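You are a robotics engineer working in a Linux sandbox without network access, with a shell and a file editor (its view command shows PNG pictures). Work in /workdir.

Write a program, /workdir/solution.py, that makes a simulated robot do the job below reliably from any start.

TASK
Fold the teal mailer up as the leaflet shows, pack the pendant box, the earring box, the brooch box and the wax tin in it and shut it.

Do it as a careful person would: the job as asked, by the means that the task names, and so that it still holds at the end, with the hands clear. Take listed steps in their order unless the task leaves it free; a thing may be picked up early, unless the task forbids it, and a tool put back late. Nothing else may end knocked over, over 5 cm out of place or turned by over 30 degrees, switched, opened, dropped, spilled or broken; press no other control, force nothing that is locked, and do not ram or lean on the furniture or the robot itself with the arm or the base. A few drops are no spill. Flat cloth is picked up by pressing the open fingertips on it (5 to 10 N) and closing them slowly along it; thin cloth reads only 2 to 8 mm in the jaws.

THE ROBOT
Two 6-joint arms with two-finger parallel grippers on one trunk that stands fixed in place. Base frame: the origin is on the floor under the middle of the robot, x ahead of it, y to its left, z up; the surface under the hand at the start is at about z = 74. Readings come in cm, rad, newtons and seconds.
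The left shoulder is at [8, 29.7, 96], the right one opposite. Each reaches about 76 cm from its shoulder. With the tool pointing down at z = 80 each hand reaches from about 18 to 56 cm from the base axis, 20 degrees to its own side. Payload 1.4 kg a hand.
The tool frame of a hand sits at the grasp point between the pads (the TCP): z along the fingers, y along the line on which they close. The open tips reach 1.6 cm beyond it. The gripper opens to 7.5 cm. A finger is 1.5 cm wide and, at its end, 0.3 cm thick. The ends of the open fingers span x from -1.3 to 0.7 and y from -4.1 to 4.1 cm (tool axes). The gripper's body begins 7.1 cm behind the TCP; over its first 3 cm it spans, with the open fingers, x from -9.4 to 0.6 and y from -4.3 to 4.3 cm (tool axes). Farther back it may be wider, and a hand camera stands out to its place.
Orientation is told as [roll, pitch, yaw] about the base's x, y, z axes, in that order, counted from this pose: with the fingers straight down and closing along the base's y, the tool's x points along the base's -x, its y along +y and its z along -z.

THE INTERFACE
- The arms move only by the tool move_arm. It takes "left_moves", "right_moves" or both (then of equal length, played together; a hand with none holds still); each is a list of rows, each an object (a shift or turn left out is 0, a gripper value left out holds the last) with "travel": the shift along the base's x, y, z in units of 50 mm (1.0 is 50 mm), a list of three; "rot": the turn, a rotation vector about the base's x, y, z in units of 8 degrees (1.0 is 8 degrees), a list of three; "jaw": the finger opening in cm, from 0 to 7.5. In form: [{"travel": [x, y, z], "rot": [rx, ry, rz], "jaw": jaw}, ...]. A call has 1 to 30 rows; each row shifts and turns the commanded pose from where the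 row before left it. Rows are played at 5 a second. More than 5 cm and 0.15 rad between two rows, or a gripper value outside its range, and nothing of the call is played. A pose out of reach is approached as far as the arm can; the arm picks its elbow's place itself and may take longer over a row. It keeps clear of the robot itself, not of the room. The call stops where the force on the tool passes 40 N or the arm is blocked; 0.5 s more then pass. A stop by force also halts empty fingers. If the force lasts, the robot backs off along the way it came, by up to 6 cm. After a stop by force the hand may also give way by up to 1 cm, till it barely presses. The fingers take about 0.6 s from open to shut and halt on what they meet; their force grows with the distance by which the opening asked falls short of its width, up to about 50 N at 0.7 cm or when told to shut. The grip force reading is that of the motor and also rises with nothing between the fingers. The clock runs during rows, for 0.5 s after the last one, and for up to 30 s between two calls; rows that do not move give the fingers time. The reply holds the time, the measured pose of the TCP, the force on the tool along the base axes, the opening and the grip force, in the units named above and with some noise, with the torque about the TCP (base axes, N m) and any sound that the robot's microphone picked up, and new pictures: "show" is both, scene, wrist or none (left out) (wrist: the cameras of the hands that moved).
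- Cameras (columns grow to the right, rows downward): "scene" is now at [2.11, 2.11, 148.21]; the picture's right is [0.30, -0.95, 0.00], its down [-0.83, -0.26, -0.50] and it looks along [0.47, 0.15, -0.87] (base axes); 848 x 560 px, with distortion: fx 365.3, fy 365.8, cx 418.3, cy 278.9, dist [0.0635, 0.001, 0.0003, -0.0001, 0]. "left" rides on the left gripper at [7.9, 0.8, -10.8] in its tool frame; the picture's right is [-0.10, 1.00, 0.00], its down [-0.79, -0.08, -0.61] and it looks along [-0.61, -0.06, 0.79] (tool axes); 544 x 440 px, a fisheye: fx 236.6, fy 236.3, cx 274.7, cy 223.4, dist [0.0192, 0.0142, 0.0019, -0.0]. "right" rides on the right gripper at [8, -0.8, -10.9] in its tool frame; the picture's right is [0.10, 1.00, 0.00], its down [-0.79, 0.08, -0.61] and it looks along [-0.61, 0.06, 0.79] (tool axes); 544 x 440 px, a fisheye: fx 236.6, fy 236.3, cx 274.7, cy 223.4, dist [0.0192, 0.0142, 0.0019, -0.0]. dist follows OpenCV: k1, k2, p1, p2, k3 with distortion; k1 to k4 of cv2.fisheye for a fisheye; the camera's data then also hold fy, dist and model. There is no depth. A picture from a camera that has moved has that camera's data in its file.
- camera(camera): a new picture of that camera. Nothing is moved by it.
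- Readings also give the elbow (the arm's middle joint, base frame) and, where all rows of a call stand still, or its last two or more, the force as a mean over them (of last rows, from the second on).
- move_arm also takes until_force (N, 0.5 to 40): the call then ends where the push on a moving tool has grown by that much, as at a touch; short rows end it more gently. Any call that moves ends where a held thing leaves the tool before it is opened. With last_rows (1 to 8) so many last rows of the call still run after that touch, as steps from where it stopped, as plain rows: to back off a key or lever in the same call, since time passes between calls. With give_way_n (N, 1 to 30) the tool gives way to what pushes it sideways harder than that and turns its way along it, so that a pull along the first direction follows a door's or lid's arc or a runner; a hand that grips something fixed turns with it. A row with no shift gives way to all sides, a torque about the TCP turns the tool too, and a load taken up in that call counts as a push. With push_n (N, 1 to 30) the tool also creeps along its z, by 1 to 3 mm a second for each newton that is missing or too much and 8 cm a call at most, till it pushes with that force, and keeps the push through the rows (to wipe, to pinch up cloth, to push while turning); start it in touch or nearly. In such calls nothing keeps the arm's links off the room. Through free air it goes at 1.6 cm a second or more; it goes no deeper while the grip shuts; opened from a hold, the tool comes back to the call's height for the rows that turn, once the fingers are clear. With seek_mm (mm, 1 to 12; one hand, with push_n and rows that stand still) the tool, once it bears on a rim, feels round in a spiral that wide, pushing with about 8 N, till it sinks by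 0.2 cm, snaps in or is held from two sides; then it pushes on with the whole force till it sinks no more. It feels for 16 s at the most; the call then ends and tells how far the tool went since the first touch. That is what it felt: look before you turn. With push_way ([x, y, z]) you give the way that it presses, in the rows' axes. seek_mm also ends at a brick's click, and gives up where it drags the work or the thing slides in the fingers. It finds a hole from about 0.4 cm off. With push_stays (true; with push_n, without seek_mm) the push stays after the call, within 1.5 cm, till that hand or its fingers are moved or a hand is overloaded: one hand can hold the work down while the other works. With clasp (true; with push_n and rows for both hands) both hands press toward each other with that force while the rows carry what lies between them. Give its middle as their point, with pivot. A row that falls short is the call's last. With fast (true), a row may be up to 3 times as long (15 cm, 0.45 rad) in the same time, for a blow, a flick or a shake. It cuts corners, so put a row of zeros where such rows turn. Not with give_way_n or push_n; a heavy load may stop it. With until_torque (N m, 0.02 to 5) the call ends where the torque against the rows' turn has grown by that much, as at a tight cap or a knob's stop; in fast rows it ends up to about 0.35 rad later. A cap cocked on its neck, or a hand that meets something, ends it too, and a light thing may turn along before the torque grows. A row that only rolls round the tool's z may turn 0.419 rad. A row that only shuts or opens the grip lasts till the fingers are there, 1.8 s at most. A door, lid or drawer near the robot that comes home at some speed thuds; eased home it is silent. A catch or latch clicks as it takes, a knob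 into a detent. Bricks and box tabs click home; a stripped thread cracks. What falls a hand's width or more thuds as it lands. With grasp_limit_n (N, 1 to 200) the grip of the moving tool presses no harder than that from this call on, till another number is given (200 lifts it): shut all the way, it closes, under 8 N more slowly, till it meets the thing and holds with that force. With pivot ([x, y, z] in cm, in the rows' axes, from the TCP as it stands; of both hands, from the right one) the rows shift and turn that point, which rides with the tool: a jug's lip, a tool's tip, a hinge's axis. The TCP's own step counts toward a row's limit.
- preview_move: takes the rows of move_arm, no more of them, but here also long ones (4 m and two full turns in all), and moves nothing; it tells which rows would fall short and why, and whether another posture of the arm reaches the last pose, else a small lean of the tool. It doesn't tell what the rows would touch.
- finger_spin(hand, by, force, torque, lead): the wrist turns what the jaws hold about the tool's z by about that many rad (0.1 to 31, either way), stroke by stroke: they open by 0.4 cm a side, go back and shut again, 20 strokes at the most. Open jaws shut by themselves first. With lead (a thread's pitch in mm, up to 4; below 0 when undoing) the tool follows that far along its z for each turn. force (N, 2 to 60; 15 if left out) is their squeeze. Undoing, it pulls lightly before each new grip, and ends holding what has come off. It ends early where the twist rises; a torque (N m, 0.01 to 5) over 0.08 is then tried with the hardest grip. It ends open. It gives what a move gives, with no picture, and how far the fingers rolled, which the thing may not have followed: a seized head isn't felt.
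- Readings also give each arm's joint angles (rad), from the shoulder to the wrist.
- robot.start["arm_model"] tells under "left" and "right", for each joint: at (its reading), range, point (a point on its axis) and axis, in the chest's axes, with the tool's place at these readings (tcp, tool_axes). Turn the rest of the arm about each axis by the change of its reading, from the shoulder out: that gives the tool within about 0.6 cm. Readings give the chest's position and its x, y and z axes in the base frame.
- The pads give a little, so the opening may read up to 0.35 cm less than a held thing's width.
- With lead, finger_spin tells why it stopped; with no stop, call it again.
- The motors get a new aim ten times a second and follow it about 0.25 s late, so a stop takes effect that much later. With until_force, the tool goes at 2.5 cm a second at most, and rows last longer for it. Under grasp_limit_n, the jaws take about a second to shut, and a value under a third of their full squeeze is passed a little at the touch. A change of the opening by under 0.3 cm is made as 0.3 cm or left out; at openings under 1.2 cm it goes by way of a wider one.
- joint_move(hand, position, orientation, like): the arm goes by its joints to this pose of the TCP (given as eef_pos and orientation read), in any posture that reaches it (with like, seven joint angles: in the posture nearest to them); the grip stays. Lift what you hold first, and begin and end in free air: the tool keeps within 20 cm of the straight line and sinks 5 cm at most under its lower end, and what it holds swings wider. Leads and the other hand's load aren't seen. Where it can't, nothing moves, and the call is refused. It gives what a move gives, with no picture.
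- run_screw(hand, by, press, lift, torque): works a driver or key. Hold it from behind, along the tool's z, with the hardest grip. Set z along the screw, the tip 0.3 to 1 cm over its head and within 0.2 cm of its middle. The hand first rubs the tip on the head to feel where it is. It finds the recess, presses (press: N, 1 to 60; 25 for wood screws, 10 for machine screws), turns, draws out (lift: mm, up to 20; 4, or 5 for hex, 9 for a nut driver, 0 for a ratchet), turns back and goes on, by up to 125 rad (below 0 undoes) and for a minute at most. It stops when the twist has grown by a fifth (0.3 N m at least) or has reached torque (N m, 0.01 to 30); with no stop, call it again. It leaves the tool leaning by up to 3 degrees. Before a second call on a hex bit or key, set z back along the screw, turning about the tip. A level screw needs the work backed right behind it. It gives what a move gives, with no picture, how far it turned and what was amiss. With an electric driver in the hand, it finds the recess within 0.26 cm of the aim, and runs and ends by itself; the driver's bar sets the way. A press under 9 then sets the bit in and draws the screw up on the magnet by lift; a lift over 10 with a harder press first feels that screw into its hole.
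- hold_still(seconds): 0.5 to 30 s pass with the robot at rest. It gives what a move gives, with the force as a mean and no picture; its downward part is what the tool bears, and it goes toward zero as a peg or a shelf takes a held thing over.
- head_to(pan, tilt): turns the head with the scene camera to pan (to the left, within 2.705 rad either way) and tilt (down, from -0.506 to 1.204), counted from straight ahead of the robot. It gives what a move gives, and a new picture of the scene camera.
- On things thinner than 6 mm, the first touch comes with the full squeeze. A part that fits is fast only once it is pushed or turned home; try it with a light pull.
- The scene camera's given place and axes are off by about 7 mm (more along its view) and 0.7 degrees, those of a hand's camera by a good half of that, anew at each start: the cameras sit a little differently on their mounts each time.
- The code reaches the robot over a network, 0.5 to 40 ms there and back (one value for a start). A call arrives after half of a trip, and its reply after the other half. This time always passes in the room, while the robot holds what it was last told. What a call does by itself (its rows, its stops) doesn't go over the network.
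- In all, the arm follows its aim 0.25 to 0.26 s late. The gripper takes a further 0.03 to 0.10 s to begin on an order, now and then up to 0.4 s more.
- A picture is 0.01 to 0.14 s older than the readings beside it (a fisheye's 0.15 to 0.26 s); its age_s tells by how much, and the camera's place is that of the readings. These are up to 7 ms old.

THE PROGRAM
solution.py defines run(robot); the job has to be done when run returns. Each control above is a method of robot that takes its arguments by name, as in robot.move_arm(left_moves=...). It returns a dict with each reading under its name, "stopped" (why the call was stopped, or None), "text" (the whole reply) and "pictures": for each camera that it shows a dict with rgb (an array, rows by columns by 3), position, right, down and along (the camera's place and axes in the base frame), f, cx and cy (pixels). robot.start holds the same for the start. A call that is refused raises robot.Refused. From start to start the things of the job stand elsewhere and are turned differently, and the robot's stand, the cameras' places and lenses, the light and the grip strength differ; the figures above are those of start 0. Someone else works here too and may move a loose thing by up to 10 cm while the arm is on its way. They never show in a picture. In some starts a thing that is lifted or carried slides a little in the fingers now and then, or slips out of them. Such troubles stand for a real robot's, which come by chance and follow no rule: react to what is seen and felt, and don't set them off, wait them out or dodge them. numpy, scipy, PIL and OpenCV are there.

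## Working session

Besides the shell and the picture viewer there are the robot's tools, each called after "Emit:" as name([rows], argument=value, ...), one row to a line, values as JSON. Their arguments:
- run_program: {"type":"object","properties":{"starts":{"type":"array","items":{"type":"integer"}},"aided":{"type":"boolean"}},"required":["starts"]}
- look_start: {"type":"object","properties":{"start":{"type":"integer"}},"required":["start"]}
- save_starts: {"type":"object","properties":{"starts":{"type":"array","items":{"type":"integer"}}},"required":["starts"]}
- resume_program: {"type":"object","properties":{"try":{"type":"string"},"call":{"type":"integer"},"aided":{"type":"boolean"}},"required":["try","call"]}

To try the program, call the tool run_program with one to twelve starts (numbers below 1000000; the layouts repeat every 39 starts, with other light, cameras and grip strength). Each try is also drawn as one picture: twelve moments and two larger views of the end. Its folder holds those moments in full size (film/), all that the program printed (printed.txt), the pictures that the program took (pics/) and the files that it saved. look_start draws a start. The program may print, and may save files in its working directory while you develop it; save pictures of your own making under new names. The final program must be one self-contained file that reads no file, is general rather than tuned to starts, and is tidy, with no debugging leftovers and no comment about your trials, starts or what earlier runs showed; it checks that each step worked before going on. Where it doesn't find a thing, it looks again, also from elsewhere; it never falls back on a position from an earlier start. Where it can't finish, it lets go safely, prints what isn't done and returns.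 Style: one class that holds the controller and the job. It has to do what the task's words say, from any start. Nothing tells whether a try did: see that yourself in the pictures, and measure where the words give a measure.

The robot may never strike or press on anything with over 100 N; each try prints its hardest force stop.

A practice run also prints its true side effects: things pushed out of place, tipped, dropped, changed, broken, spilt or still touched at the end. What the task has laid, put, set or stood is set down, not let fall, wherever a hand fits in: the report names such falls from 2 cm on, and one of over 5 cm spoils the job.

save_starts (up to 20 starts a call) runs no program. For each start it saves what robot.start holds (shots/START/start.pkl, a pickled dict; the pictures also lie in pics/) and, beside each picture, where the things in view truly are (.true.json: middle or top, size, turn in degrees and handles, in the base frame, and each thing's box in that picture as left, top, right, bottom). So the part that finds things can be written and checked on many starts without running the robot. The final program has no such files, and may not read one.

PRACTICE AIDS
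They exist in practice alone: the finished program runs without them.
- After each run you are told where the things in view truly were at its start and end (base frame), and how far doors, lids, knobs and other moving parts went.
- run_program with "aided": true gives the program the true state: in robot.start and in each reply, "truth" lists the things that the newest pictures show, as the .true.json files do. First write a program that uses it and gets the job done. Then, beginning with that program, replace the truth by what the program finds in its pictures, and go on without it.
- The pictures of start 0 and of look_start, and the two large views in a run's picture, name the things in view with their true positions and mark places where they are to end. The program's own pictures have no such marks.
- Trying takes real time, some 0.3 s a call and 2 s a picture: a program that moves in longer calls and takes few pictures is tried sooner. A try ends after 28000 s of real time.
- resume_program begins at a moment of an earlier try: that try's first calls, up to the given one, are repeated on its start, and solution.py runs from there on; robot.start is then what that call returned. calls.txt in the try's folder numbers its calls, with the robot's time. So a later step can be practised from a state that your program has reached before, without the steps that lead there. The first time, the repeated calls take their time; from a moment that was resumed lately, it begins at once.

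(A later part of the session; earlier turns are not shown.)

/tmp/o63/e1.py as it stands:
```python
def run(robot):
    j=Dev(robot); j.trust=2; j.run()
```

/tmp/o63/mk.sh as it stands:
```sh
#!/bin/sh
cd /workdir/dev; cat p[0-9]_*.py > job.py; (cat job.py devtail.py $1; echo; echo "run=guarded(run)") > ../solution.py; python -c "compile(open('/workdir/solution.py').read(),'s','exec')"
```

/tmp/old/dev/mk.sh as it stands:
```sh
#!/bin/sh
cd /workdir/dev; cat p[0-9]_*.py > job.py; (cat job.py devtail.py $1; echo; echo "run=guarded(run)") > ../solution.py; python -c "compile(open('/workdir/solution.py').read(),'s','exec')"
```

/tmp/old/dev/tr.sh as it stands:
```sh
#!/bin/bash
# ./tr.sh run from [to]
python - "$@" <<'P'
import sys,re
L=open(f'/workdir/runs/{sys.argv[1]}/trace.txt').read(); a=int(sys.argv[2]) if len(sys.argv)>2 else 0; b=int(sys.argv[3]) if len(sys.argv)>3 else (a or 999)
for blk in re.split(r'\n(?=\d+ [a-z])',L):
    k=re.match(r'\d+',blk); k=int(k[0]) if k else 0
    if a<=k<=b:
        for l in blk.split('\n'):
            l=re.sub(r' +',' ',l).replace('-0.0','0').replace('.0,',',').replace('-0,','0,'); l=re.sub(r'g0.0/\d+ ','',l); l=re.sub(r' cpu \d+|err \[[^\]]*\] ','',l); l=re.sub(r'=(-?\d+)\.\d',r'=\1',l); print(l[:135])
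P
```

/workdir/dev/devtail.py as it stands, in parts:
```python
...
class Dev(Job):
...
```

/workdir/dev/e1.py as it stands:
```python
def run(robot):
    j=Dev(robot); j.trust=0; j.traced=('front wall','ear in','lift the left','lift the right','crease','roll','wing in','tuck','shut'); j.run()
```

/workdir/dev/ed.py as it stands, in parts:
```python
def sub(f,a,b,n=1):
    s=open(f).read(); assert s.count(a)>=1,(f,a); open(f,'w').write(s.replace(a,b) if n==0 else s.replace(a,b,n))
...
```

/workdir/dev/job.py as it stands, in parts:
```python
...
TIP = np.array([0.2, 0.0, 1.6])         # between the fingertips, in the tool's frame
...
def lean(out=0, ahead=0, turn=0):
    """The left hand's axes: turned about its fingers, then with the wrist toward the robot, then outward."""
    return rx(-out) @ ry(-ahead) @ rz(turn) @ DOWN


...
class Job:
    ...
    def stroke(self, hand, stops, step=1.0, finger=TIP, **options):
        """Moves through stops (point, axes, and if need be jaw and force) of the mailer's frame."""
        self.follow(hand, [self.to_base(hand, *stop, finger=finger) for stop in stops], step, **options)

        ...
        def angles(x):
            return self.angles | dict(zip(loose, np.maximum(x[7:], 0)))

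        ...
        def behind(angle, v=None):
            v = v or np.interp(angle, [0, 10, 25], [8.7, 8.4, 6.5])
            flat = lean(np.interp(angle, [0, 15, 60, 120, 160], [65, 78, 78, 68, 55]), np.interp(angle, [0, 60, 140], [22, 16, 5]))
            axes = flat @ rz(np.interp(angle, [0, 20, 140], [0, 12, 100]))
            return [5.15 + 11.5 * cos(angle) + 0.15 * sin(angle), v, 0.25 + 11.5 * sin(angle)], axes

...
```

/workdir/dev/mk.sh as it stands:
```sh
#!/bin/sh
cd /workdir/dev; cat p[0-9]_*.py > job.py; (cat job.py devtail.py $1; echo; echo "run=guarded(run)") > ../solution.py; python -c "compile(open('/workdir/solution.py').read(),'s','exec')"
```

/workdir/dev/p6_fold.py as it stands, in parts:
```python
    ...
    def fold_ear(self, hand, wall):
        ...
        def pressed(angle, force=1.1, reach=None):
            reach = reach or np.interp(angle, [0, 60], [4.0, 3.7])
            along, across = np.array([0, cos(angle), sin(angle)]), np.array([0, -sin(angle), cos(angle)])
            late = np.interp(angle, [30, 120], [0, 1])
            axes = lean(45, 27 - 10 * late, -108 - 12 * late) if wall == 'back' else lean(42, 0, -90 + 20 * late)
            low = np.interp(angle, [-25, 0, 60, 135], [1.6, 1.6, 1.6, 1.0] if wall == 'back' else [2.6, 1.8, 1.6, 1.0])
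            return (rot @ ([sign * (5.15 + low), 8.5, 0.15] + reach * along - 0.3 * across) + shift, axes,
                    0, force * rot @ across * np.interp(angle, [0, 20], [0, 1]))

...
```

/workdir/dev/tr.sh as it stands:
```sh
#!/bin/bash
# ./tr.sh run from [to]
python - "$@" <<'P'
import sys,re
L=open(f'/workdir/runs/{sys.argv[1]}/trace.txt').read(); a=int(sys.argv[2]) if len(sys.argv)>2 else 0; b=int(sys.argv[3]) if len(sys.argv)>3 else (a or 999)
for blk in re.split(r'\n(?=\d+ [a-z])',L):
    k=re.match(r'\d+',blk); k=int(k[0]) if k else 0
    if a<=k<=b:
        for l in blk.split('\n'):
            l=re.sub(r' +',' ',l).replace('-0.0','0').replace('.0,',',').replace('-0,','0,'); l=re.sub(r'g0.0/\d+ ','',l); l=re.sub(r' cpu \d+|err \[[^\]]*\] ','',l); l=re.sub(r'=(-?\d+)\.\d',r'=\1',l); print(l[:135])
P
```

Emit:
resume_program(try="103_start154", call=434, aided=true)

```text
start 154: the program ran to its end; ended at 857 s after 61 calls; force stops 0; side effects: none; picture: runs/105_start154/film.png
truly, at the start (base frame, cm): teal mailer middle [45.2, -6.9, 74.1], turned -86.0 degrees; pendant box middle [57.3, 14.4, 74.9], turned -49.0 degrees; teal mailer inside top [45.6, -6.9, 74.3], turned -86.0 degrees; earring box middle [58.7, -24.8, 74.9], turned -165.0 degrees; brooch box middle [52.9, -34.9, 74.9], turned 22.0 degrees; wax tin middle [72.7, 15.1, 74.8], turned -33.0 degrees; teal mailer right front ear middle [38.2, -18.1, 74.1], turned to -0.0 degrees (shut 90.0, open 0.0); teal mailer right outer wall middle [45.9, -18.4, 74.1], turned to -0.0 degrees (shut 90.0, open 0.0); teal mailer front wall middle [37.4, -7.4, 74.1], turned to 0.0 degrees (shut 90.0, open 0.0); teal mailer right wall top middle [46.1, -21.4, 74.1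], turned to -0.0 degrees (shut 90.0, open 0.0); teal mailer right inner wall middle [46.3, -24.2, 74.1], turned to -0.0 degrees (shut 90.0, open 0.0); teal mailer right back ear middle [53.5, -17.1, 74.1], turned to 0.0 degrees (shut 90.0, open 0.0); teal mailer back wall middle [53.0, -6.4, 74.1], turned to -0.0 degrees (shut 90.0, open 0.0); teal mailer left front ear middle [36.8, 3.3, 74.1], turned to -0.0 degrees (shut 90.0, open 0.0); teal mailer left outer wall middle [44.4, 4.6, 74.1], turned to -0.0 degrees (shut 90.0, open 0.0); teal mailer right lid wing middle [61.3, -15.5, 74.1], turned to 0.0 degrees (shut 90.0, open 0.0)
truly, at the end (base frame, cm): teal mailer middle [42.6, 1.0, 74.1], turned -88.0 degrees; pendant box middle [47.5, 32.2, 74.9], turned -88.0 degrees; teal mailer inside top [43.0, 1.0, 74.3], turned -88.0 degrees; earring box middle [44.0, -33.7, 74.9], turned -88.0 degrees; brooch box middle [35.9, -30.1, 74.9], turned 92.0 degrees; wax tin middle [37.8, 31.6, 74.8], turned -44.0 degrees; teal mailer right lid wing middle [48.3, -8.4, 84.5], turned to 0.0 degrees (shut 90.0, open 0.0); teal mailer right wall top middle [43.0, -7.5, 79.4], turned to 94.5 degrees (shut 90.0, open 0.0); teal mailer left lid wing middle [47.2, 10.8, 84.5], turned to 7.9 degrees (shut 90.0, open 0.0); teal mailer left wall top middle [42.2, 9.5, 79.4], turned to 93.0 degrees (shut 90.0, open 0.0); teal mailer right outer wall middle [43.0, -7.8, 76.8], turned to 89.5 degrees (shut 90.0, open 0.0); teal mailer left outer wall middle [42.2, 9.9, 76.8], turned to 89.5 degrees (shut 90.0, open 0.0); teal mailer right inner wall middle [42.9, -7.1, 76.8], turned to 84.7 degrees (shut 90.0, open 0.0); teal mailer left inner wall middle [42.2, 9.1, 76.8], turned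 to 86.2 degrees (shut 90.0, open 0.0); teal mailer tuck flap middle [48.0, 1.2, 91.7], turned to -0.9 degrees (shut 90.0, open 0.0); teal mailer front wall middle [37.4, 0.8, 76.8], turned to 89.4 degrees (shut 90.0, open 0.0)
truly, parts that move: teal mailer right front ear turns from 90 (shut) to 0 (open) degrees: -0 at the start, -0 to 89.6 on the way, 89.4 at the end; teal mailer right outer wall turns from 90 (shut) to 0 (open) degrees: -0 at the start, -0 to 90.4 on the way, 89.5 at the end; teal mailer front wall turns from 90 (shut) to 0 (open) degrees: 0 at the start, 0 to 89.4 on the way, 89.4 at the end; teal mailer right wall top turns from 90 (shut) to 0 (open) degrees: -0 at the start, -0 to 101.8 on the way, 94.5 at the end; teal mailer right inner wall turns from 90 (shut) to 0 (open) degrees: -0 at the start, -1 to 106.3 on the way, 84.7 at the end; teal mailer right back ear turns from 90 (shut) to 0 (open) degrees: 0 at the start, 0 to 89.6 on the way, 89.4 at the end; teal mailer back wall turns from 90 (shut) to 0 (open) degrees: -0 at the start, -0 to 89.4 on the way, 89.4 at the end; teal mailer left front ear turns from 90 (shut) to 0 (open) degrees: -0 at the start, -0 to -0 on the way, -0 at the end
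Not done: pack the pendant box, and all that follows it (stop here).
```

```bash
cd /workdir/dev; ./tr.sh 105_start154 20 | cut -c1-170; cat > e3.py <<'E'
def run(robot):
    j=Dev(robot,'103_start117/s11'); j.trust=0; j.traced=('ear in',); j.stop_at=12
    def sweep(hand, behind, angles, finger=TIP, step=1.2):
        if angles[0]<0: angles=[-25,-12,0,10,20,30,40,50,60,80,100,120,137]
        for a in angles:
            j.stroke(hand,[behind(a)],step,finger)
            if a in (20,30,40,50): j.robot.camera(camera=hand)
    j.sweep=sweep
    j.run()
E
./mk.sh e3.py
```

```text
20 crease the right wall
 436 travel l -1.8,6.4,6.8 e0,-0.1,-0.1 g3.0/0 F-1,0,0 RfrontE=84 RbackE=84
 438 bear l -2,6.4,5.4 e-0.2,0,-0.3 g3.0/0 F0,0,7 
 440 bear l -2.2,6.5,5.1 e-0.5,0,-0.5 g3.0/0 F2,3,18 
 442 travel r -0.8,17.3,10.2 e0.3,0.1,0.1 g4.0/0 F0,0,1 o -2.2,6.5,5.1 F2,2,18 
 444 crease r -0.9,12.6,4.0 e0.2,0,0.0 g4.0/0 F-1,0,2 o -2.2,6.5,5.2 F1,1,18 
 446 crease r -0.9,12.6,3.9 e0.2,0,0 g2.0/0 F0,0,-2 o -2.2,6.5,5.2 F2,2,18 
 448 crease r -0.9,12.2,4.0 e0.2,-0.9,0.7 g0.3/30 F-4,-6,13 o -2.2,6.4,5.2 F2,3,19 Rtop=20 Rinner=-1
 450 crease r -0.8,13.6,2.6 e0.2,-0.1,0.2 g0.2/26 F0,-2,3 o -2.2,6.4,5.2 F2,3,18 RfrontE=80 RbackE=80 Router=22 Rtop=70 Rinner=2
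 452 crease r -0.8,13.8,1.8 e0.2,-0.2,0.3 g0.2/26 F-2,-2,6 o -2.2,6.4,5.2 F2,2,18 Router=13 Rtop=95 Rinner=6
 454 crease r -0.8,13.9,1.3 e0.2,-0.2,0.3 g0.2/27 F-2,-3,7 o -2.2,6.4,5.2 F2,2,18 Router=8 Rtop=101 Rinner=9
 457 crease r -0.9,11.6,5.0 e0.2,0.2,0.2 g0.2/26 F-1,-2,-2 o -2.2,6.4,5.2 F2,1,18 RfrontE=85 RbackE=85 Router=55 Rtop=64 Rinner=1
 460 crease r -1,11.5,10.7 e0,0,-0.1 g2.5/0 F0,0,-1 o -2.2,6.4,5.2 F2,2,17 RfrontE=80 RbackE=80 Rtop=59
 [466] t794 P[42.3 -0.2 0.5] | RfrontE=80 RbackE=80 Router=30 Rtop=59 | BAD pend [ 1.4 -0.1 -0.3], earr [-0.9 -0. 1.2], broo [-0.8 0.4 
```

Emit:
resume_program(try="103_start117", call=206, aided=true)

```text
start 117: the program ran to its end; ended at 456 s after 53 calls; force stops 0; side effects: none; picture: runs/106_start117/film.png
truly, at the start (base frame, cm): teal mailer middle [36.8, 8.3, 74.1], turned -95.0 degrees; pendant box middle [53.7, 33.1, 74.9], turned 94.0 degrees; teal mailer inside top [37.2, 8.3, 74.3], turned -95.0 degrees; earring box middle [40.8, -16.0, 74.9], turned -132.0 degrees; brooch box middle [50.2, -15.8, 74.9], turned 177.0 degrees; wax tin middle [46.0, 35.4, 74.8], turned 90.0 degrees; teal mailer right front ear middle [28.3, -1.8, 74.1], turned to -0.0 degrees (shut 90.0, open 0.0); teal mailer right wall top middle [35.7, -6.1, 74.1], turned to -0.0 degrees (shut 90.0, open 0.0); teal mailer right outer wall middle [35.9, -3.2, 74.1], turned to -0.0 degrees (shut 90.0, open 0.0); teal mailer right inner wall middle [35.4, -9.0, 74.1], turned to -0.0 degrees (shut 90.0, open 0.0); teal mailer front wall middle [29.1, 8.9, 74.1], turned to 0.0 degrees (shut 90.0, open 0.0); teal mailer right back ear middle [43.6, -3.0, 74.1], turned to 0.0 degrees (shut 90.0, open 0.0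); teal mailer back wall middle [44.6, 7.7, 74.1], turned to -0.0 degrees (shut 90.0, open 0.0); teal mailer left front ear middle [30.1, 19.6, 74.1], turned to -0.0 degrees (shut 90.0, open 0.0); teal mailer right lid wing middle [51.5, -2.5, 74.1], turned to 0.0 degrees (shut 90.0, open 0.0); teal mailer left outer wall middle [37.8, 19.8, 74.1], turned to -0.0 degrees (shut 90.0, open 0.0)
truly, at the end (base frame, cm): teal mailer middle [41.4, 0.3, 74.1], turned -93.0 degrees; pendant box middle [53.7, 33.1, 74.9], turned 94.0 degrees; teal mailer inside top [41.8, 0.2, 74.3], turned -93.0 degrees; earring box middle [47.6, -30.7, 74.9], turned -91.0 degrees; brooch box middle [37.7, -30.9, 74.9], turned 89.0 degrees; wax tin middle [46.0, 35.4, 74.8], turned 90.0 degrees; teal mailer right inner wall middle [40.3, -17.1, 74.2], turned to -0.0 degrees (shut 90.0, open 0.0); teal mailer left inner wall middle [42.4, 17.6, 74.2], turned to -0.0 degrees (shut 90.0, open 0.0); teal mailer right front ear middle [35.0, -10.1, 76.6], turned to -0.6 degrees (shut 90.0, open 0.0); teal mailer right wall top middle [40.5, -14.2, 74.2], turned to 0.4 degrees (shut 90.0, open 0.0); teal mailer left wall top middle [42.2, 14.7, 74.2], turned to -0.0 degrees (shut 90.0, open 0.0); teal mailer left front ear middle [38.4, 9.2, 77.1], turned to 82.9 degrees (shut 90.0, open 0.0); teal mailer right outer wall middle [40.7, -11.2, 74.2], turned to 0.3 degrees (shut 90.0, open 0.0); teal mailer left outer wall middle [42.1, 11.8, 74.2], turned to 0.0 degrees (shut 90.0, open 0.0); teal mailer right lid wing middle [49.0, -9.8, 84.0], turned to 0.0 degrees (shut 90.0, open 0.0); teal mailer left lid wing middle [49.6, 9.3, 84.2], turned to 17.1 degrees (shut 90.0, open 0.0)
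truly, parts that move: teal mailer right front ear turns from 90 (shut) to 0 (open) degrees: -0 at the start, -10.8 to 1.4 on the way, -0.6 at the end; teal mailer right wall top turns from 90 (shut) to 0 (open) degrees: -0 at the start, -0 to 0.5 on the way, 0.4 at the end; teal mailer right outer wall turns from 90 (shut) to 0 (open) degrees: -0 at the start, -0 to 1.2 on the way, 0.3 at the end; teal mailer right inner wall turns from 90 (shut) to 0 (open) degrees: -0 at the start, -0 to -0 on the way, -0 at the end; teal mailer front wall turns from 90 (shut) to 0 (open) degrees: 0 at the start, -0.1 to 139.8 on the way, 77.1 at the end; teal mailer right back ear turns from 90 (shut) to 0 (open) degrees: 0 at the start, -7.1 to 0 on the way, -1 at the end; teal mailer back wall turns from 90 (shut) to 0 (open) degrees: -0 at the start, -0.1 to 80.5 on the way, 70.9 at the end; teal mailer left front ear turns from 90 (shut) to 0 (open) degrees: -0 at the start, -10.8 to 142.6 on the way, 82.9 at the end
Not done: fold the right back ear in, and all that follows it (stop here).
```

```bash
cd /workdir/dev; ./tr.sh 106_start117 12 | cut -c1-170; ls ../runs/106_start117/pics | tail -30 | tr '\n' ' '; ls ../runs/103_start117/pics | grep -E '^0?21[3-8]'; cat rec.py | head -40
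```

```text
12 fold the left front ear in
 208 travel r -0.1,2.7,1.5 e0.1,-0.1,-0.1 F0,0,1 41.4 0.3 -3.0
 210 bear r -0.3,2.9,0.3 e-0.2,0.1,-0.4 F0,0,9 
 212 bear r -0.6,3.1,0.0 e-0.4,0.3,-0.6 F0,-2,18 
 214 travel l -7.7,15.7,2.1 e0,0,0.1 F0,0,2 o -0.6,3.1,0.0 F0,-1,16 
 216 fold_e l -7.6,11.9,2.4 e-0.1,-0.1,0.0 F0,1,0 o -0.6,3.1,0.0 F0,0,17 
 218 fold_e l -6.6,12.2,2.1 e0.1,-0.1,0 F-2,0,-0 o -0.6,3.1,0.0 F-1,0,17 
 220 fold_e l -5.9,12.5,1.9 e-0.2,0,0.1 F-1,0,0 o -0.6,3.1,0.0 F0,-1,16 LfrontE=5
 222 fold_e l -5.1,12.4,2.0 e0,0,0.0 F-3,0,0 o -0.6,3.1,0.0 F0,0,17 front=88 LfrontE=11
 224 fold_e l -4.4,12.3,2.1 e0,0.1,0.0 F-2,1,0 o -0.6,3.1,0.0 F-1,-1,16 front=93 LfrontE=16
 227 fold_e l -3.8,12.1,2.2 e0,0.1,0.0 F-4,1,2 o -0.6,3.1,0.0 F0,0,17 LfrontE=26
 230 fold_e l -3.3,11.7,2.2 e0,0.1,0.0 F-3,1,-0 o -0.6,3.1,0.0 F0,-1,18 LfrontE=39
 233 fold_e l -2.7,11.1,2.3 e0.1,0,0.1 F-3,2,1 o -0.6,3.1,0.0 F0,-1,18 LfrontE=54
 236 fold_e l -2.3,10.6,2.4 e0.1,0,0.1 F-2,2,0 o -0.6,3.1,0.0 F0,-1,16 front=89 LfrontE=66
 238 fold_e l -1.7,9.4,2.3 e0.2,0,0.1 F-3,0,1 o -0.6,3.1,0.0 F0,-1,17 front=81 LfrontE=89
 240 fold_e l -1.8,8.1,2.1 e0,-0.1,0.0 F-2,3,1 o -0.6,3.1,0.0 F0,0,18 front=78 LfrontE=108
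 242 fold_e l -2.2,6.8,1.9 e-0.1,-0.1,0.0 F1,0,-0 o -0.6,3.1,0.0 F0,-1,17 LfrontE=127
 244 fold_e l -2.9,5.9,1.6 e-0.2,-0.1,0 F1,1,2 o -0.6,3.1,0.0 F0,-1,17 LfrontE=142
 247 fold_e l -1.9,6.9,1.8 e0.1,0,0 F-2,0,1 o -0.6,3.1,0.0 F-1,-1,16 LfrontE=126
 249 fold_e l -1.7,8.1,1.9 e0.1,0,-0.1 F2,-1,-1 o -0.6,3.1,0.0 F0,-1,17 LfrontE=110
 251 fold_e l -2.3,10.3,2.2 e0,0,0 F1,-1,-1 o -0.6,3.1,0.0 F0,-1,16 LfrontE=83
 253 fold_e l -2.3,14.2,4.1 e-0.1,-0.1,-0.1 F0,-1,-2 o -0.6,3.1,0.0 F-1,-1,17 
 [259] t455 P[41.6 0.1 -2.7] | front=76? LfrontE=83 | fit 0.027

269_left.json 269_left.png 271_scene.json 271_scene.png 272_left.json 272_left.png 274_scene.json 274_scene.png 276_scene.json 276_scene.png 278_scene.json 278_scene.png 280_scene.json 280_scene.png 282_scene.json 282_scene.png 285_scene.json 285_scene.png 287_scene.json 287_scene.png 289_scene.json 289_scene.png 291_scene.json 291_scene.png 295_scene.json 295_scene.png 296_left.json 296_left.png 297_right.json 297_right.png 214_scene.json
214_scene.png
215_left.json
215_left.png
216_right.json
216_right.png
218_scene.json
218_scene.png
import pickle,glob,cv2,numpy as np
from job import *
np.set_printoptions(precision=2,suppress=True,linewidth=200)
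def load(f,cls=Job):
    d=pickle.load(open(f if f[0]=='/' else '/workdir/runs/'+f+'.pkl','rb'))
    j=cls.__new__(cls); j.__dict__.update(leaflet=np.zeros((0,3)),backdrop={},boxed=False); j.__dict__.update(d); j.angles=dict(j.angles); j.things=dict(j.things)
    for p in d['pics']: p['rgb']=cv2.imdecode(p['rgb'],1); j.colour_maps(p)
    if 'offsets' not in d or any(not isinstance(v,tuple) for v in d['backdrop'].values()):
        j.offsets=np.zeros(4); j.backdrop={}
        run=f.split('/')[0].replace('066','065')
        if 'rec' in f and 'rec00' not in f: j0,p0,_=load(run+'/rec00'); [j0.evidence(p) for p in p0]; j.backdrop=j0.backdrop
        if not len(j.leaflet): j.leaflet=np.array([[75,0,74.]])
    return j,d['pics'],d
def tile(ims,n,f='/tmp/m.png'):
    h=max(i.shape[0] for i in ims); w=max(i.shape[1] for i in ims)
    ims=[np.pad(i if i.ndim==3 else np.dstack([i]*3),((0,h-i.shape[0]),(0,w-i.shape[1]),(0,0))) for i in ims]; ims+=[ims[0]*0]*(-len(ims)%n)
    cv2.imwrite(f,np.clip(np.vstack([np.hstack(ims[i:i+n]) for i in range(0,len(ims),n)]),0,255).astype(np.uint8)[...,::-1])
def plan(p,sc=4,z=74,x=(95,10),y=(55,-60),key='rgb'):
    X,Y=np.meshgrid(np.arange(x[0],x[1],-1/sc),np.arange(y[0],y[1],-1/sc),indexing='ij'); return sample(p[key],project(p,np.stack([X,Y,X*0+z],-1))).copy()
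```

```bash
cd /workdir/dev; cat > /tmp/e.py <<'E'
from ed import *
sub('p6_fold.py',"else lean(42, 0, -90 + 20 * late)","else lean(42, 18 - 18 * late, -90 + 20 * late)")
sub('p6_fold.py',"else [2.6, 1.8, 1.6, 1.0])","else [2.5, 1.6, 1.5, 1.0])")
E
PYTHONPATH=.:$PYTHONPATH python /tmp/e.py; ./mk.sh e3.py; sed -n 1,60p dry.py | cut -c1-220; cat alldry.py | cut -c1-200
```

```text
# offline dry run of the whole job on a layout:  python dry.py N [fine]
import sys,pickle,time,traceback,numpy as np
sys.path.insert(0,'/workdir/dev')
import geo; from geo import *
import job, sheet
class Dry(Job):
    fine=False; noisy=False; what=''; verbose=True; drift=0
    def __init__(s,n=None):
        Job.__init__(s,FR); s.reading=dict(s.reading); s.jaw={h:0 for h in SIDE}; s.robot=s; s.start=FR.start; s.worst={}; s.rows=0; s.rng=np.random.default_rng(n); s.lines=[]; s.troubles=0
        s.table=(15,-48,59); s.leaflet=np.array([(85,y,74) for y in range(-37,38)],float); s.place=BENCH.copy()
        if n is not None:
            s.table,s.leaflet,s.place,s.things=pickle.load(open('/workdir/dev/layouts.pkl','rb'))[n%39]
            if n>=39:
                d=np.r_[s.rng.uniform(-1.2,1.2,2),0]; s.noisy=True
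                s.things={a:b+d for a,b in s.things.items()}; s.place=s.place+d; s.leaflet=s.leaflet+d; s.table=(s.table[0]+d[0],s.table[1]+d[1],s.table[2]+d[1])
    def note(s,key,v,lim):
        if v<lim and v<s.worst.get(key,(9,))[0]:
            fr=[f for f in traceback.extract_stack() if f.filename.endswith('job.py') and f.name not in('play','stroke','travel','reach','follow','sweep','run','attempt','<lambda>')]
            s.worst[key]=(v,f'{fr[-1].name[:8]}:{fr[-1].lineno}' if fr else '')
    def play(s,paths,**o):
        geo.J.place=s.place; n=max(len(p) for p in paths.values()); poses=fold(s.angles); cache={}; s.rows+=n+2.5; s.mover=next(iter(paths))
        if 'grasp_limit_n' in o: s.gripping[s.mover]=o['grasp_limit_n']<200
        for k in range(n):
            for h,p in paths.items():
                q,jaw,s.push[h]=p[min(k,len(p)-1)]; s.joints[h]=q; s.jaw[h]=s.jaw[h] if jaw is None else jaw
                t,R,pts,axes=s.forward(h,q); pu=s.push[h]; t,R=s.forward(h,q+(np.cross(axes,t-pts)@pu[:3]+axes@pu[3:])/STIFFNESS)[:2]
                if np.linalg.norm(t-s.aim[h][0])>4.9 or np.linalg.norm(turn_between(s.aim[h][1],R))>.149: s.note('ROW '+h,-1,0)
                s.aim[h]=(t,R); r=s.arm[h]['range']; s.note(h[0]+' spare*10',10*min((q-r[:,0]).min(),(r[:,1]-q).min()),s.__dict__.get('spare_lim',.3))
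            if not s.fine or k%max(1,n//6) and k!=n-1: continue
            D={}
            for h in SIDE:
                if h in paths or h not in cache: cache[h]=parts(h,(*s.true_pose(h,s.joints[h]),s.jaw[h]))[0]
                D[h]=cache[h]
            t={b:cKDTree(v) for b,v in D['right'].items()}
            c=min((t[b].query(D['left'][a][::3],distance_upper_bound=4)[0].min(),a,b) for a in D['left'] for b in t); s.note(f'LR {c[1]}/{c[2]}',c[0],2.0)
            held=s.__dict__.get('held'); ob=cKDTree(s.obstacles(held)); s.D=D
            for h in paths:
                for p in('fA','fB','body','cam','wrist','fore'):
                    X=D[h][p]; nm=p if p not in('fA','fB') else 'fing'
                    if nm!='fing': s.note(f'{h[0]} {p}/table',X[:,2].min()-TABLE,1.0)
                    s.note(f'{h[0]} {nm}/plate',plate(X),1.5); s.note(f'{h[0]} {nm}/obst',ob.query(X[::2],distance_upper_bound=3)[0].min(),.5 if nm=='fing' else 1.5)
                    if s.fine>1 or nm!='fing':
                        for pn in PANELS:
                            if pn!='floor' and (abs(poses[pn][0][2,2])<.95 or nm!='fing'): s.note(f'{h[0]} {nm}/{pn}',panel_d(X[::2],pn,poses).min(),.2 if nm=='fing' else .5)
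        for h in SIDE:
            t,R=s.forward(h,s.joints[h])[:2]; s.reading[h+'_eef_pos']=t; s.reading[h+'_orientation']=Rotation.from_matrix(R@DOWN).as_euler('xyz'); s.reading[h+'_joint angles']=np.insert(s.joints[h],2,0)
            s.reading[h+'_finger_gap']=s.jaw[h] if not s.gripping[h] else s.__dict__.get('width',6.1); s.reading[h+'_force']=-1.3*s.push[h][:3]
    def pick(s,h,name,grip): s.width=s.span(name,grip[0]); s.held=name; s.info+=f' {h[0]} {name[:4]} {s.things[name].round()} g{np.round(grip)}'; return Job.pick(s,h,name,grip)
    def set_down(s,h,name,spot,*a): s.info+=f' -> {spot.round()}'; Job.set_down(s,h,name,spot,*a); s.width=6.1
    def find_thing(s,p,name,*a): return s.things[name].copy()
    def wait(s,t): s.rows+=5*t
    def snap(s,*a): pass
    def look(s):
        if s.noisy and s.what.startswith('push'): s.place=s.place+s.rng.normal(size=3)*[.5,.5,2.5]
        if s.drift and s.__dict__.get('what','').split()[0] not in('draw','push','bring','lay','pack'): s.place=s.place+s.rng.normal(size=3)*[.6,.6,1.5]*s.drift
    def attempt(s,what,action):
        s.worst={}; s.info=''; s.what=what; s.held=None; t=time.process_time()
        def act():
            try: action()
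            except Trouble as e: s.info+=f' TROUBLE {e} '+' > '.join(f'{x.name}:{x.lineno}' for x in traceback.extract_tb(e.__traceback__)[2:4]); s.troubles+=1
import os; os.environ['OMP_NUM_THREADS']=os.environ['OPENBLAS_NUM_THREADS']='1'
from dry import *
import io,contextlib,multiprocessing as mp
FINE=int(sys.argv[1]); STOP=sys.argv[2]
def one(n):
    j=Dry(n); j.verbose=False; j.fine=FINE; f=io.StringIO(); att=j.attempt
    def attempt(what,action):
        if STOP in what: raise Trouble('stop here')
        att(what,action)
    j.attempt=attempt
    with contextlib.redirect_stdout(f):
        try: j.park('left'); j.park('right'); j.run()
        except Exception as e: print('CRASH',traceback.format_exc()[-400:])
    open(f'/tmp/dry{n}.txt','w').write('\n'.join(l for l,_ in j.lines))
    end=f.getvalue().strip(); T=j.tries; seen=[]
    for l,b in j.lines:
        if b and l not in seen: seen.append(l)
    return f"{n}: aside {T['lay the things ready']} push {T['push the mailer into place']} {'' if 'stop here' in end or 'is folded' in end else end}"+''.join('\n    '+l[:200] for l in seen[:4])
if __name__=='__main__':
    with mp.Pool(2) as p:
        for r in p.imap(one,[int(a) for a in sys.argv[3:]] or range(39)): print(r,flush=True)
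```

Emit:
resume_program(try="103_start117", call=206, aided=true)

```text
start 117: the program ran to its end; ended at 455 s after 53 calls; force stops 0; side effects: none; picture: runs/107_start117/film.png
truly, at the start (base frame, cm): teal mailer middle [36.8, 8.3, 74.1], turned -95.0 degrees; pendant box middle [53.7, 33.1, 74.9], turned 94.0 degrees; teal mailer inside top [37.2, 8.3, 74.3], turned -95.0 degrees; earring box middle [40.8, -16.0, 74.9], turned -132.0 degrees; brooch box middle [50.2, -15.8, 74.9], turned 177.0 degrees; wax tin middle [46.0, 35.4, 74.8], turned 90.0 degrees; teal mailer right front ear middle [28.3, -1.8, 74.1], turned to -0.0 degrees (shut 90.0, open 0.0); teal mailer right wall top middle [35.7, -6.1, 74.1], turned to -0.0 degrees (shut 90.0, open 0.0); teal mailer right outer wall middle [35.9, -3.2, 74.1], turned to -0.0 degrees (shut 90.0, open 0.0); teal mailer right inner wall middle [35.4, -9.0, 74.1], turned to -0.0 degrees (shut 90.0, open 0.0); teal mailer front wall middle [29.1, 8.9, 74.1], turned to 0.0 degrees (shut 90.0, open 0.0); teal mailer right back ear middle [43.6, -3.0, 74.1], turned to 0.0 degrees (shut 90.0, open 0.0); teal mailer back wall middle [44.6, 7.7, 74.1], turned to -0.0 degrees (shut 90.0, open 0.0); teal mailer left front ear middle [30.1, 19.6, 74.1], turned to -0.0 degrees (shut 90.0, open 0.0); teal mailer right lid wing middle [51.5, -2.5, 74.1], turned to 0.0 degrees (shut 90.0, open 0.0); teal mailer left outer wall middle [37.8, 19.8, 74.1], turned to -0.0 degrees (shut 90.0, open 0.0)
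truly, at the end (base frame, cm): teal mailer middle [41.4, 0.3, 74.1], turned -93.0 degrees; pendant box middle [53.7, 33.1, 74.9], turned 94.0 degrees; teal mailer inside top [41.8, 0.2, 74.3], turned -93.0 degrees; earring box middle [47.6, -30.7, 74.9], turned -91.0 degrees; brooch box middle [37.7, -30.9, 74.9], turned 89.0 degrees; wax tin middle [46.0, 35.4, 74.8], turned 90.0 degrees; teal mailer right inner wall middle [40.3, -17.1, 74.2], turned to -0.0 degrees (shut 90.0, open 0.0); teal mailer left inner wall middle [42.4, 17.6, 74.2], turned to -0.0 degrees (shut 90.0, open 0.0); teal mailer right front ear middle [35.0, -10.1, 76.6], turned to -0.6 degrees (shut 90.0, open 0.0); teal mailer right wall top middle [40.5, -14.2, 74.2], turned to 0.4 degrees (shut 90.0, open 0.0); teal mailer left wall top middle [42.2, 14.7, 74.2], turned to -0.0 degrees (shut 90.0, open 0.0); teal mailer left front ear middle [38.4, 9.2, 77.1], turned to 82.8 degrees (shut 90.0, open 0.0); teal mailer right outer wall middle [40.7, -11.2, 74.2], turned to 0.3 degrees (shut 90.0, open 0.0); teal mailer left outer wall middle [42.1, 11.7, 74.2], turned to 0.2 degrees (shut 90.0, open 0.0); teal mailer right lid wing middle [49.0, -9.8, 84.0], turned to 0.0 degrees (shut 90.0, open 0.0); teal mailer left lid wing middle [49.6, 9.3, 84.2], turned to 17.1 degrees (shut 90.0, open 0.0)
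truly, parts that move: teal mailer right front ear turns from 90 (shut) to 0 (open) degrees: -0 at the start, -0.6 to -0 on the way, -0.6 at the end; teal mailer right wall top turns from 90 (shut) to 0 (open) degrees: -0 at the start, -0 to 0.4 on the way, 0.4 at the end; teal mailer right outer wall turns from 90 (shut) to 0 (open) degrees: -0 at the start, -0 to 0.3 on the way, 0.3 at the end; teal mailer right inner wall turns from 90 (shut) to 0 (open) degrees: -0 at the start, -0 to -0 on the way, -0 at the end; teal mailer front wall turns from 90 (shut) to 0 (open) degrees: 0 at the start, 0 to 84.7 on the way, 77.3 at the end; teal mailer right back ear turns from 90 (shut) to 0 (open) degrees: 0 at the start, -1.1 to 0 on the way, -1 at the end; teal mailer back wall turns from 90 (shut) to 0 (open) degrees: -0 at the start, -0 to 70.9 on the way, 70.9 at the end; teal mailer left front ear turns from 90 (shut) to 0 (open) degrees: -0 at the start, -0.6 to 142.5 on the way, 82.8 at the end
Not done: fold the right back ear in, and all that follows it (stop here).
```

```bash
cd /workdir/dev; ./mk.sh e1.py; timeout 500 python dry.py 3 1 2>&1 | cut -c1-230 | tail -32
```

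```text
lay the things ready l pend [ 47.  27. 158.] g[180  20   0] -> [48. 31. 90.] 
lay the things ready r earr [ 66. -14.  60.] g[270  48   0] -> [ 48. -31.  90.] 
lay the things ready r broo [ 32. -16.  74.] g[270  20   0] -> [ 38. -31.  90.] 
lay the things ready l wax  [63. 27. 10.] g[-13.  30.   0.] -> [38. 31. 13.] 
push the mailer into place [42.6  0.9 -0.9]
prise up a wing 
lift the lid 
raise the back wall 
raise the front wall  r body/tuck -0.1@hold_dow:530;  r body/right wing -0.1@hold_dow:530;  r body/lid 0.2@hold_dow:530;
fold the left back ear in  l cam/obst 1.1@fold_ear:1131;
fold the left front ear in 
fold the right back ear in  r cam/obst 1.1@fold_ear:1130;
fold the right front ear in 
lift the left wall 
crease the left wall  LR body/fA 1.9@crease_s:1205;
roll the left wall in 
press the left tab home 
lift the right wall 
crease the right wall  r body/front 0.4@crease_s:1203;  LR cam/wrist 0.8@crease_s:1205;
roll the right wall in 
press the right tab home 
pack the pendant box l pend [48. 31. 90.] g[-90.  43.   1.] -> [45.  4. 89.] 
pack the earring box r earr [ 48. -31.  90.] g[-90.  43.   1.] -> [45. -3. 89.]  r fing/obst 0.4@set_down:1359;
pack the brooch box r broo [ 38. -31.  90.] g[-90.  27.   0.] -> [41.  4. 89.] 
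pack the wax tin l wax  [38. 31. 13.] g[-13.  27.   0.] -> [41. -2. 13.] 
fold the left wing in 
fold the right wing in 
bend the tuck flap 
shut the lid 
The mailer is folded, packed and shut.
sim s 910.2
```

```bash
cd /workdir/dev; cat p8_shut.py; ./tr.sh 103_start117 33 | cut -c1-180
```

```text
    # ---- shutting ----

    def fold_wing(self, hand):
        """Folds a wing of the lid far in, so that it will enter the side wall. A low push spares the lid's own crease."""
        def pressed(angle, force=(0, 0, 0), reach=3.1):
            along, across = np.array([0, cos(angle), sin(angle)]), np.array([0, -sin(angle), cos(angle)])
            late = np.interp(angle, [30, 120], [0, 1])
            return (rot @ ([14 + 0.9 * late, 7.72, 0.15] + reach * along - 0.3 * across) + shift,
                    lean(55 - 5 * late, 10 + 14 * late, 75 - 20 * late), 0, force)

        rot, shift = fold(self.angles)['lid']
        self.hold_side(OTHER[hand])
        self.reach(hand, *pressed(-15, reach=7.5)[:3], 9)
        self.sweep(hand, pressed, [-25, 0], step=0.8)
        push = np.zeros(3)
        for angle in (15, 28, 40, 50, 62, 76, 92, 110):     # the soft wrist falls behind, and has to catch up as it goes
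            self.stroke(hand, [pressed(angle, push)], 0.8)
            push = np.clip(push + 2.5 * (pressed(angle)[0] - self.where(hand)), -6, 6)
        self.stroke(hand, [pressed(130, push / 2), pressed(155, [1, -0.6, 0])], 0.8)
        self.wait(5)
        self.sweep(hand, pressed, [120, 100, 65])
        self.angles[f'{hand} wing'] = 85
        self.stroke(hand, [(pressed(65)[0] + [0, 5, 1], pressed(65)[1])], 2)

    def bend_tuck(self, hand):
        """Clamps the tuck flap and turns it forward on the upright lid."""
        def clamped(angle, jaw=0, down=0, spare=1.7, lid=0):
            along = np.array([-sin(lid), 0, cos(lid)])
            point = [5.15, 1, 5.46] + 9.96 * along + spare * np.array([-sin(angle), 0, cos(angle)])
            return point, ry(-angle) @ lean(30, 0, -90), jaw, -down * along

        lid = self.angles['lid'] + self.angles['back'] - 90
        self.press_ridge(OTHER[hand], -2.6, 47)
        self.reach(hand, *clamped(lid + 10, 5, 0, 6.5, lid)[:3], 22)
        self.stroke(hand, [clamped(lid + 5, 5, lid=lid)], 1.2)
        self.stroke(hand, [clamped(lid + 5, lid=lid)] * 6, grasp_limit_n=25)
        self.sweep(hand, lambda angle: clamped(angle, 0, 3, lid=-angle / 20), [20, 40, 60, 80])
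        self.wait(4)
        self.sweep(hand, clamped, [65, 48])
        self.stroke(hand, [clamped(48, 3)] * 3 + [clamped(48, 3, 0, 6.5)], 1.5, grasp_limit_n=200)
        self.angles['tuck'] = 45

    def close_lid(self, hand):
        """Pinches the corner between the lid and the tuck flap, and brings the flap in behind the front wall.

        A blunt corner would slip out of the jaws and take the mailer with it, so they squeeze it to a sharp one.
        """
        def cornered(lid, pitch, depth=2.0, gap=2.1, down=0, behind=0):
            along, across = np.array([-sin(lid), 0, cos(lid)]), np.array([-cos(lid), 0, -sin(lid)])
            point = [5.15, 2, 5.46] + (9.96 - depth) * along - (0.15 + behind) * across
            return self.to_base(hand, point, ry(-pitch) @ lean(30, 0, -90), gap, [0, 0, -down], [0.7, gap / 2, 1.6])

        start = self.angles['lid']
        pitch = 3 + 0.75 * start
        if start < 15:
            self.press_ridge(OTHER[hand], -2.6, 47)
        self.travel(hand, cornered(start, pitch, -4.5, 3.4, behind=1.2), 22)
        for depth in (-2, -1, 0, 1, 2):
            self.follow(hand, [cornered(start, pitch, depth, 3.4, np.interp(depth, [-2, 0], [0, 2.5]), 1.2)], 0.6)
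        self.follow(hand, [cornered(start, pitch, 2, 2.7, 3, 0.5)] * 2 + [cornered(start + 3, pitch, down=3)] * 3)
        self.park(OTHER[hand])
        for lid in (15, 30, 45, 58, 65, 72):
            if lid > start + 3:
                self.angles.update(lid=lid, tuck=90)
                self.follow(hand, [cornered(lid, 0.8 * lid, down=2)], 0.7)
        for stop in ((73, 50, 1.8, 2.5), (74, 35, 1.6, 2.8), (75, 15, 1.6, 3.2), (76, 15, 1.6, 5)):
            self.follow(hand, [cornered(*stop, down=1.5)], 0.7)
        for lid, down in ((82, 2), (90, 3), (92, 6)):
            self.angles['lid'] = lid
            self.follow(hand, [cornered(lid, 12, 1.6, 5, down)], 0.5)
        self.wait(30)

    def press_lid(self, hand):
        """Holds the lid down until its crease has settled, since only friction keeps it shut."""
        def pressing(lid, down):
            point = [5.15 - 8.3 * sin(lid) + 0.15 * cos(lid), 1, 5.46 + 8.3 * cos(lid) + 0.15 * sin(lid)]
            return point, lean(20, 10, -90), 0, [0, 0, -down]

        self.reach(hand, *pressing(self.angles['lid'] - 15, 0)[:3], 12)
        self.stroke(hand, [pressing(85, 1), pressing(91, 5)], 0.5)
        self.angles.update(lid=90, tuck=90)
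        self.wait(30)
33 fold the right wing in
 672 travel l -0.9,8.1,3.7 e0.4,-0.4,0.3 g3.5/0 F-1,0,1 
 674 hold_s l -1,8.2,3.4 e0.3,-0.3,0 g0.9/29 F2,-1,3 41.1 -1.7 -4.0
 676 travel r 6.8,15.2,8.5 e-0.5,0.3,-0.5 F-2,0,1 o -1,8.2,3.4 F2,-1,3 
 678 fold_w r 5,10.9,8.5 e-0.4,0.1,-0.5 F3,1,-1 o -1,8.2,3.4 F1,0,4 Rwing=6
 680 fold_w r 4.3,11,8.4 e-0.3,0.2,-0.6 F1,1,-1 o -1.1,8.2,3.4 F2,0,6 back=90 Rwing=9
 682 fold_w r 4,10.8,8.8 e0,0.2,-0.2 F3,-2,-3 o -1.1,8.1,3.4 F0,0,6 40.9 -1.8 -6.0
 684 fold_w r 3.5,10.6,9.0 e0.1,0.3,-0.1 F2,-1,-4 o -1.1,8.2,3.4 F0,1,6 Rwing=16
 686 fold_w r 3.1,10.1,9.2 e0.2,0.1,0.0 F3,-3,-1 o -1.1,8.2,3.4 F-1,0,6 lid=10 Rwing=19
 688 fold_w r 2.7,9.6,9.4 e0.2,0.2,0.1 F4,-5,1 o -1.1,8.2,3.4 F1,1,7 lid=13 Rwing=21
 690 fold_w r 2.5,9,9.5 e0.3,0.3,0.1 F4,-4,-0 o -1.1,8.2,3.4 F-2,0,8 lid=17 Rwing=23 40.6 -1.8 -7.0
 692 fold_w r 2.2,8.1,9.6 e0.2,0.2,0 F4,-8,2 o -1.1,8.5,3.4 F-1,1,8 lid=21 Rwing=24 40.6 -1.5 -7.0
 694 fold_w r 2.5,7.3,9.6 e0.4,0.4,-0.2 F3,-11,2 o -1.2,9,3.4 F-2,4,10 Ltop=92 Rwing=28 40.9 -0.8 -6.0
 696 fold_w r 4.4,5.8,9.7 e0.8,0.8,-0.2 F3,-5,1 o -1.1,9.9,3.4 F-1,6,9 lid=19 Rwing=38 41.7 0.2 -1.0
 699 fold_w r 2.3,9.6,9.0 e-0.1,0.3,-0.3 F0,0,2 o -1.2,8.9,3.4 F-2,2,8 Rwing=26 40.8 -0.9 -6.0
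 701 fold_w r 1.9,14.7,9.8 e-0.5,0.4,-0.5 F-2,0,-0 o -1.2,8.9,3.4 F-1,4,8 Rwing=19
 703 let_go l -0.9,8.2,3.6 e0.4,-0.3,0.2 g3.0/0 F0,1,0 
 [708] t1222 P[41.1 -1.1 -5.2] | front=90? lid=9 Rwing=20 | BAD Ltop 99/92, Rinner 91/85 | fit 0.046
```

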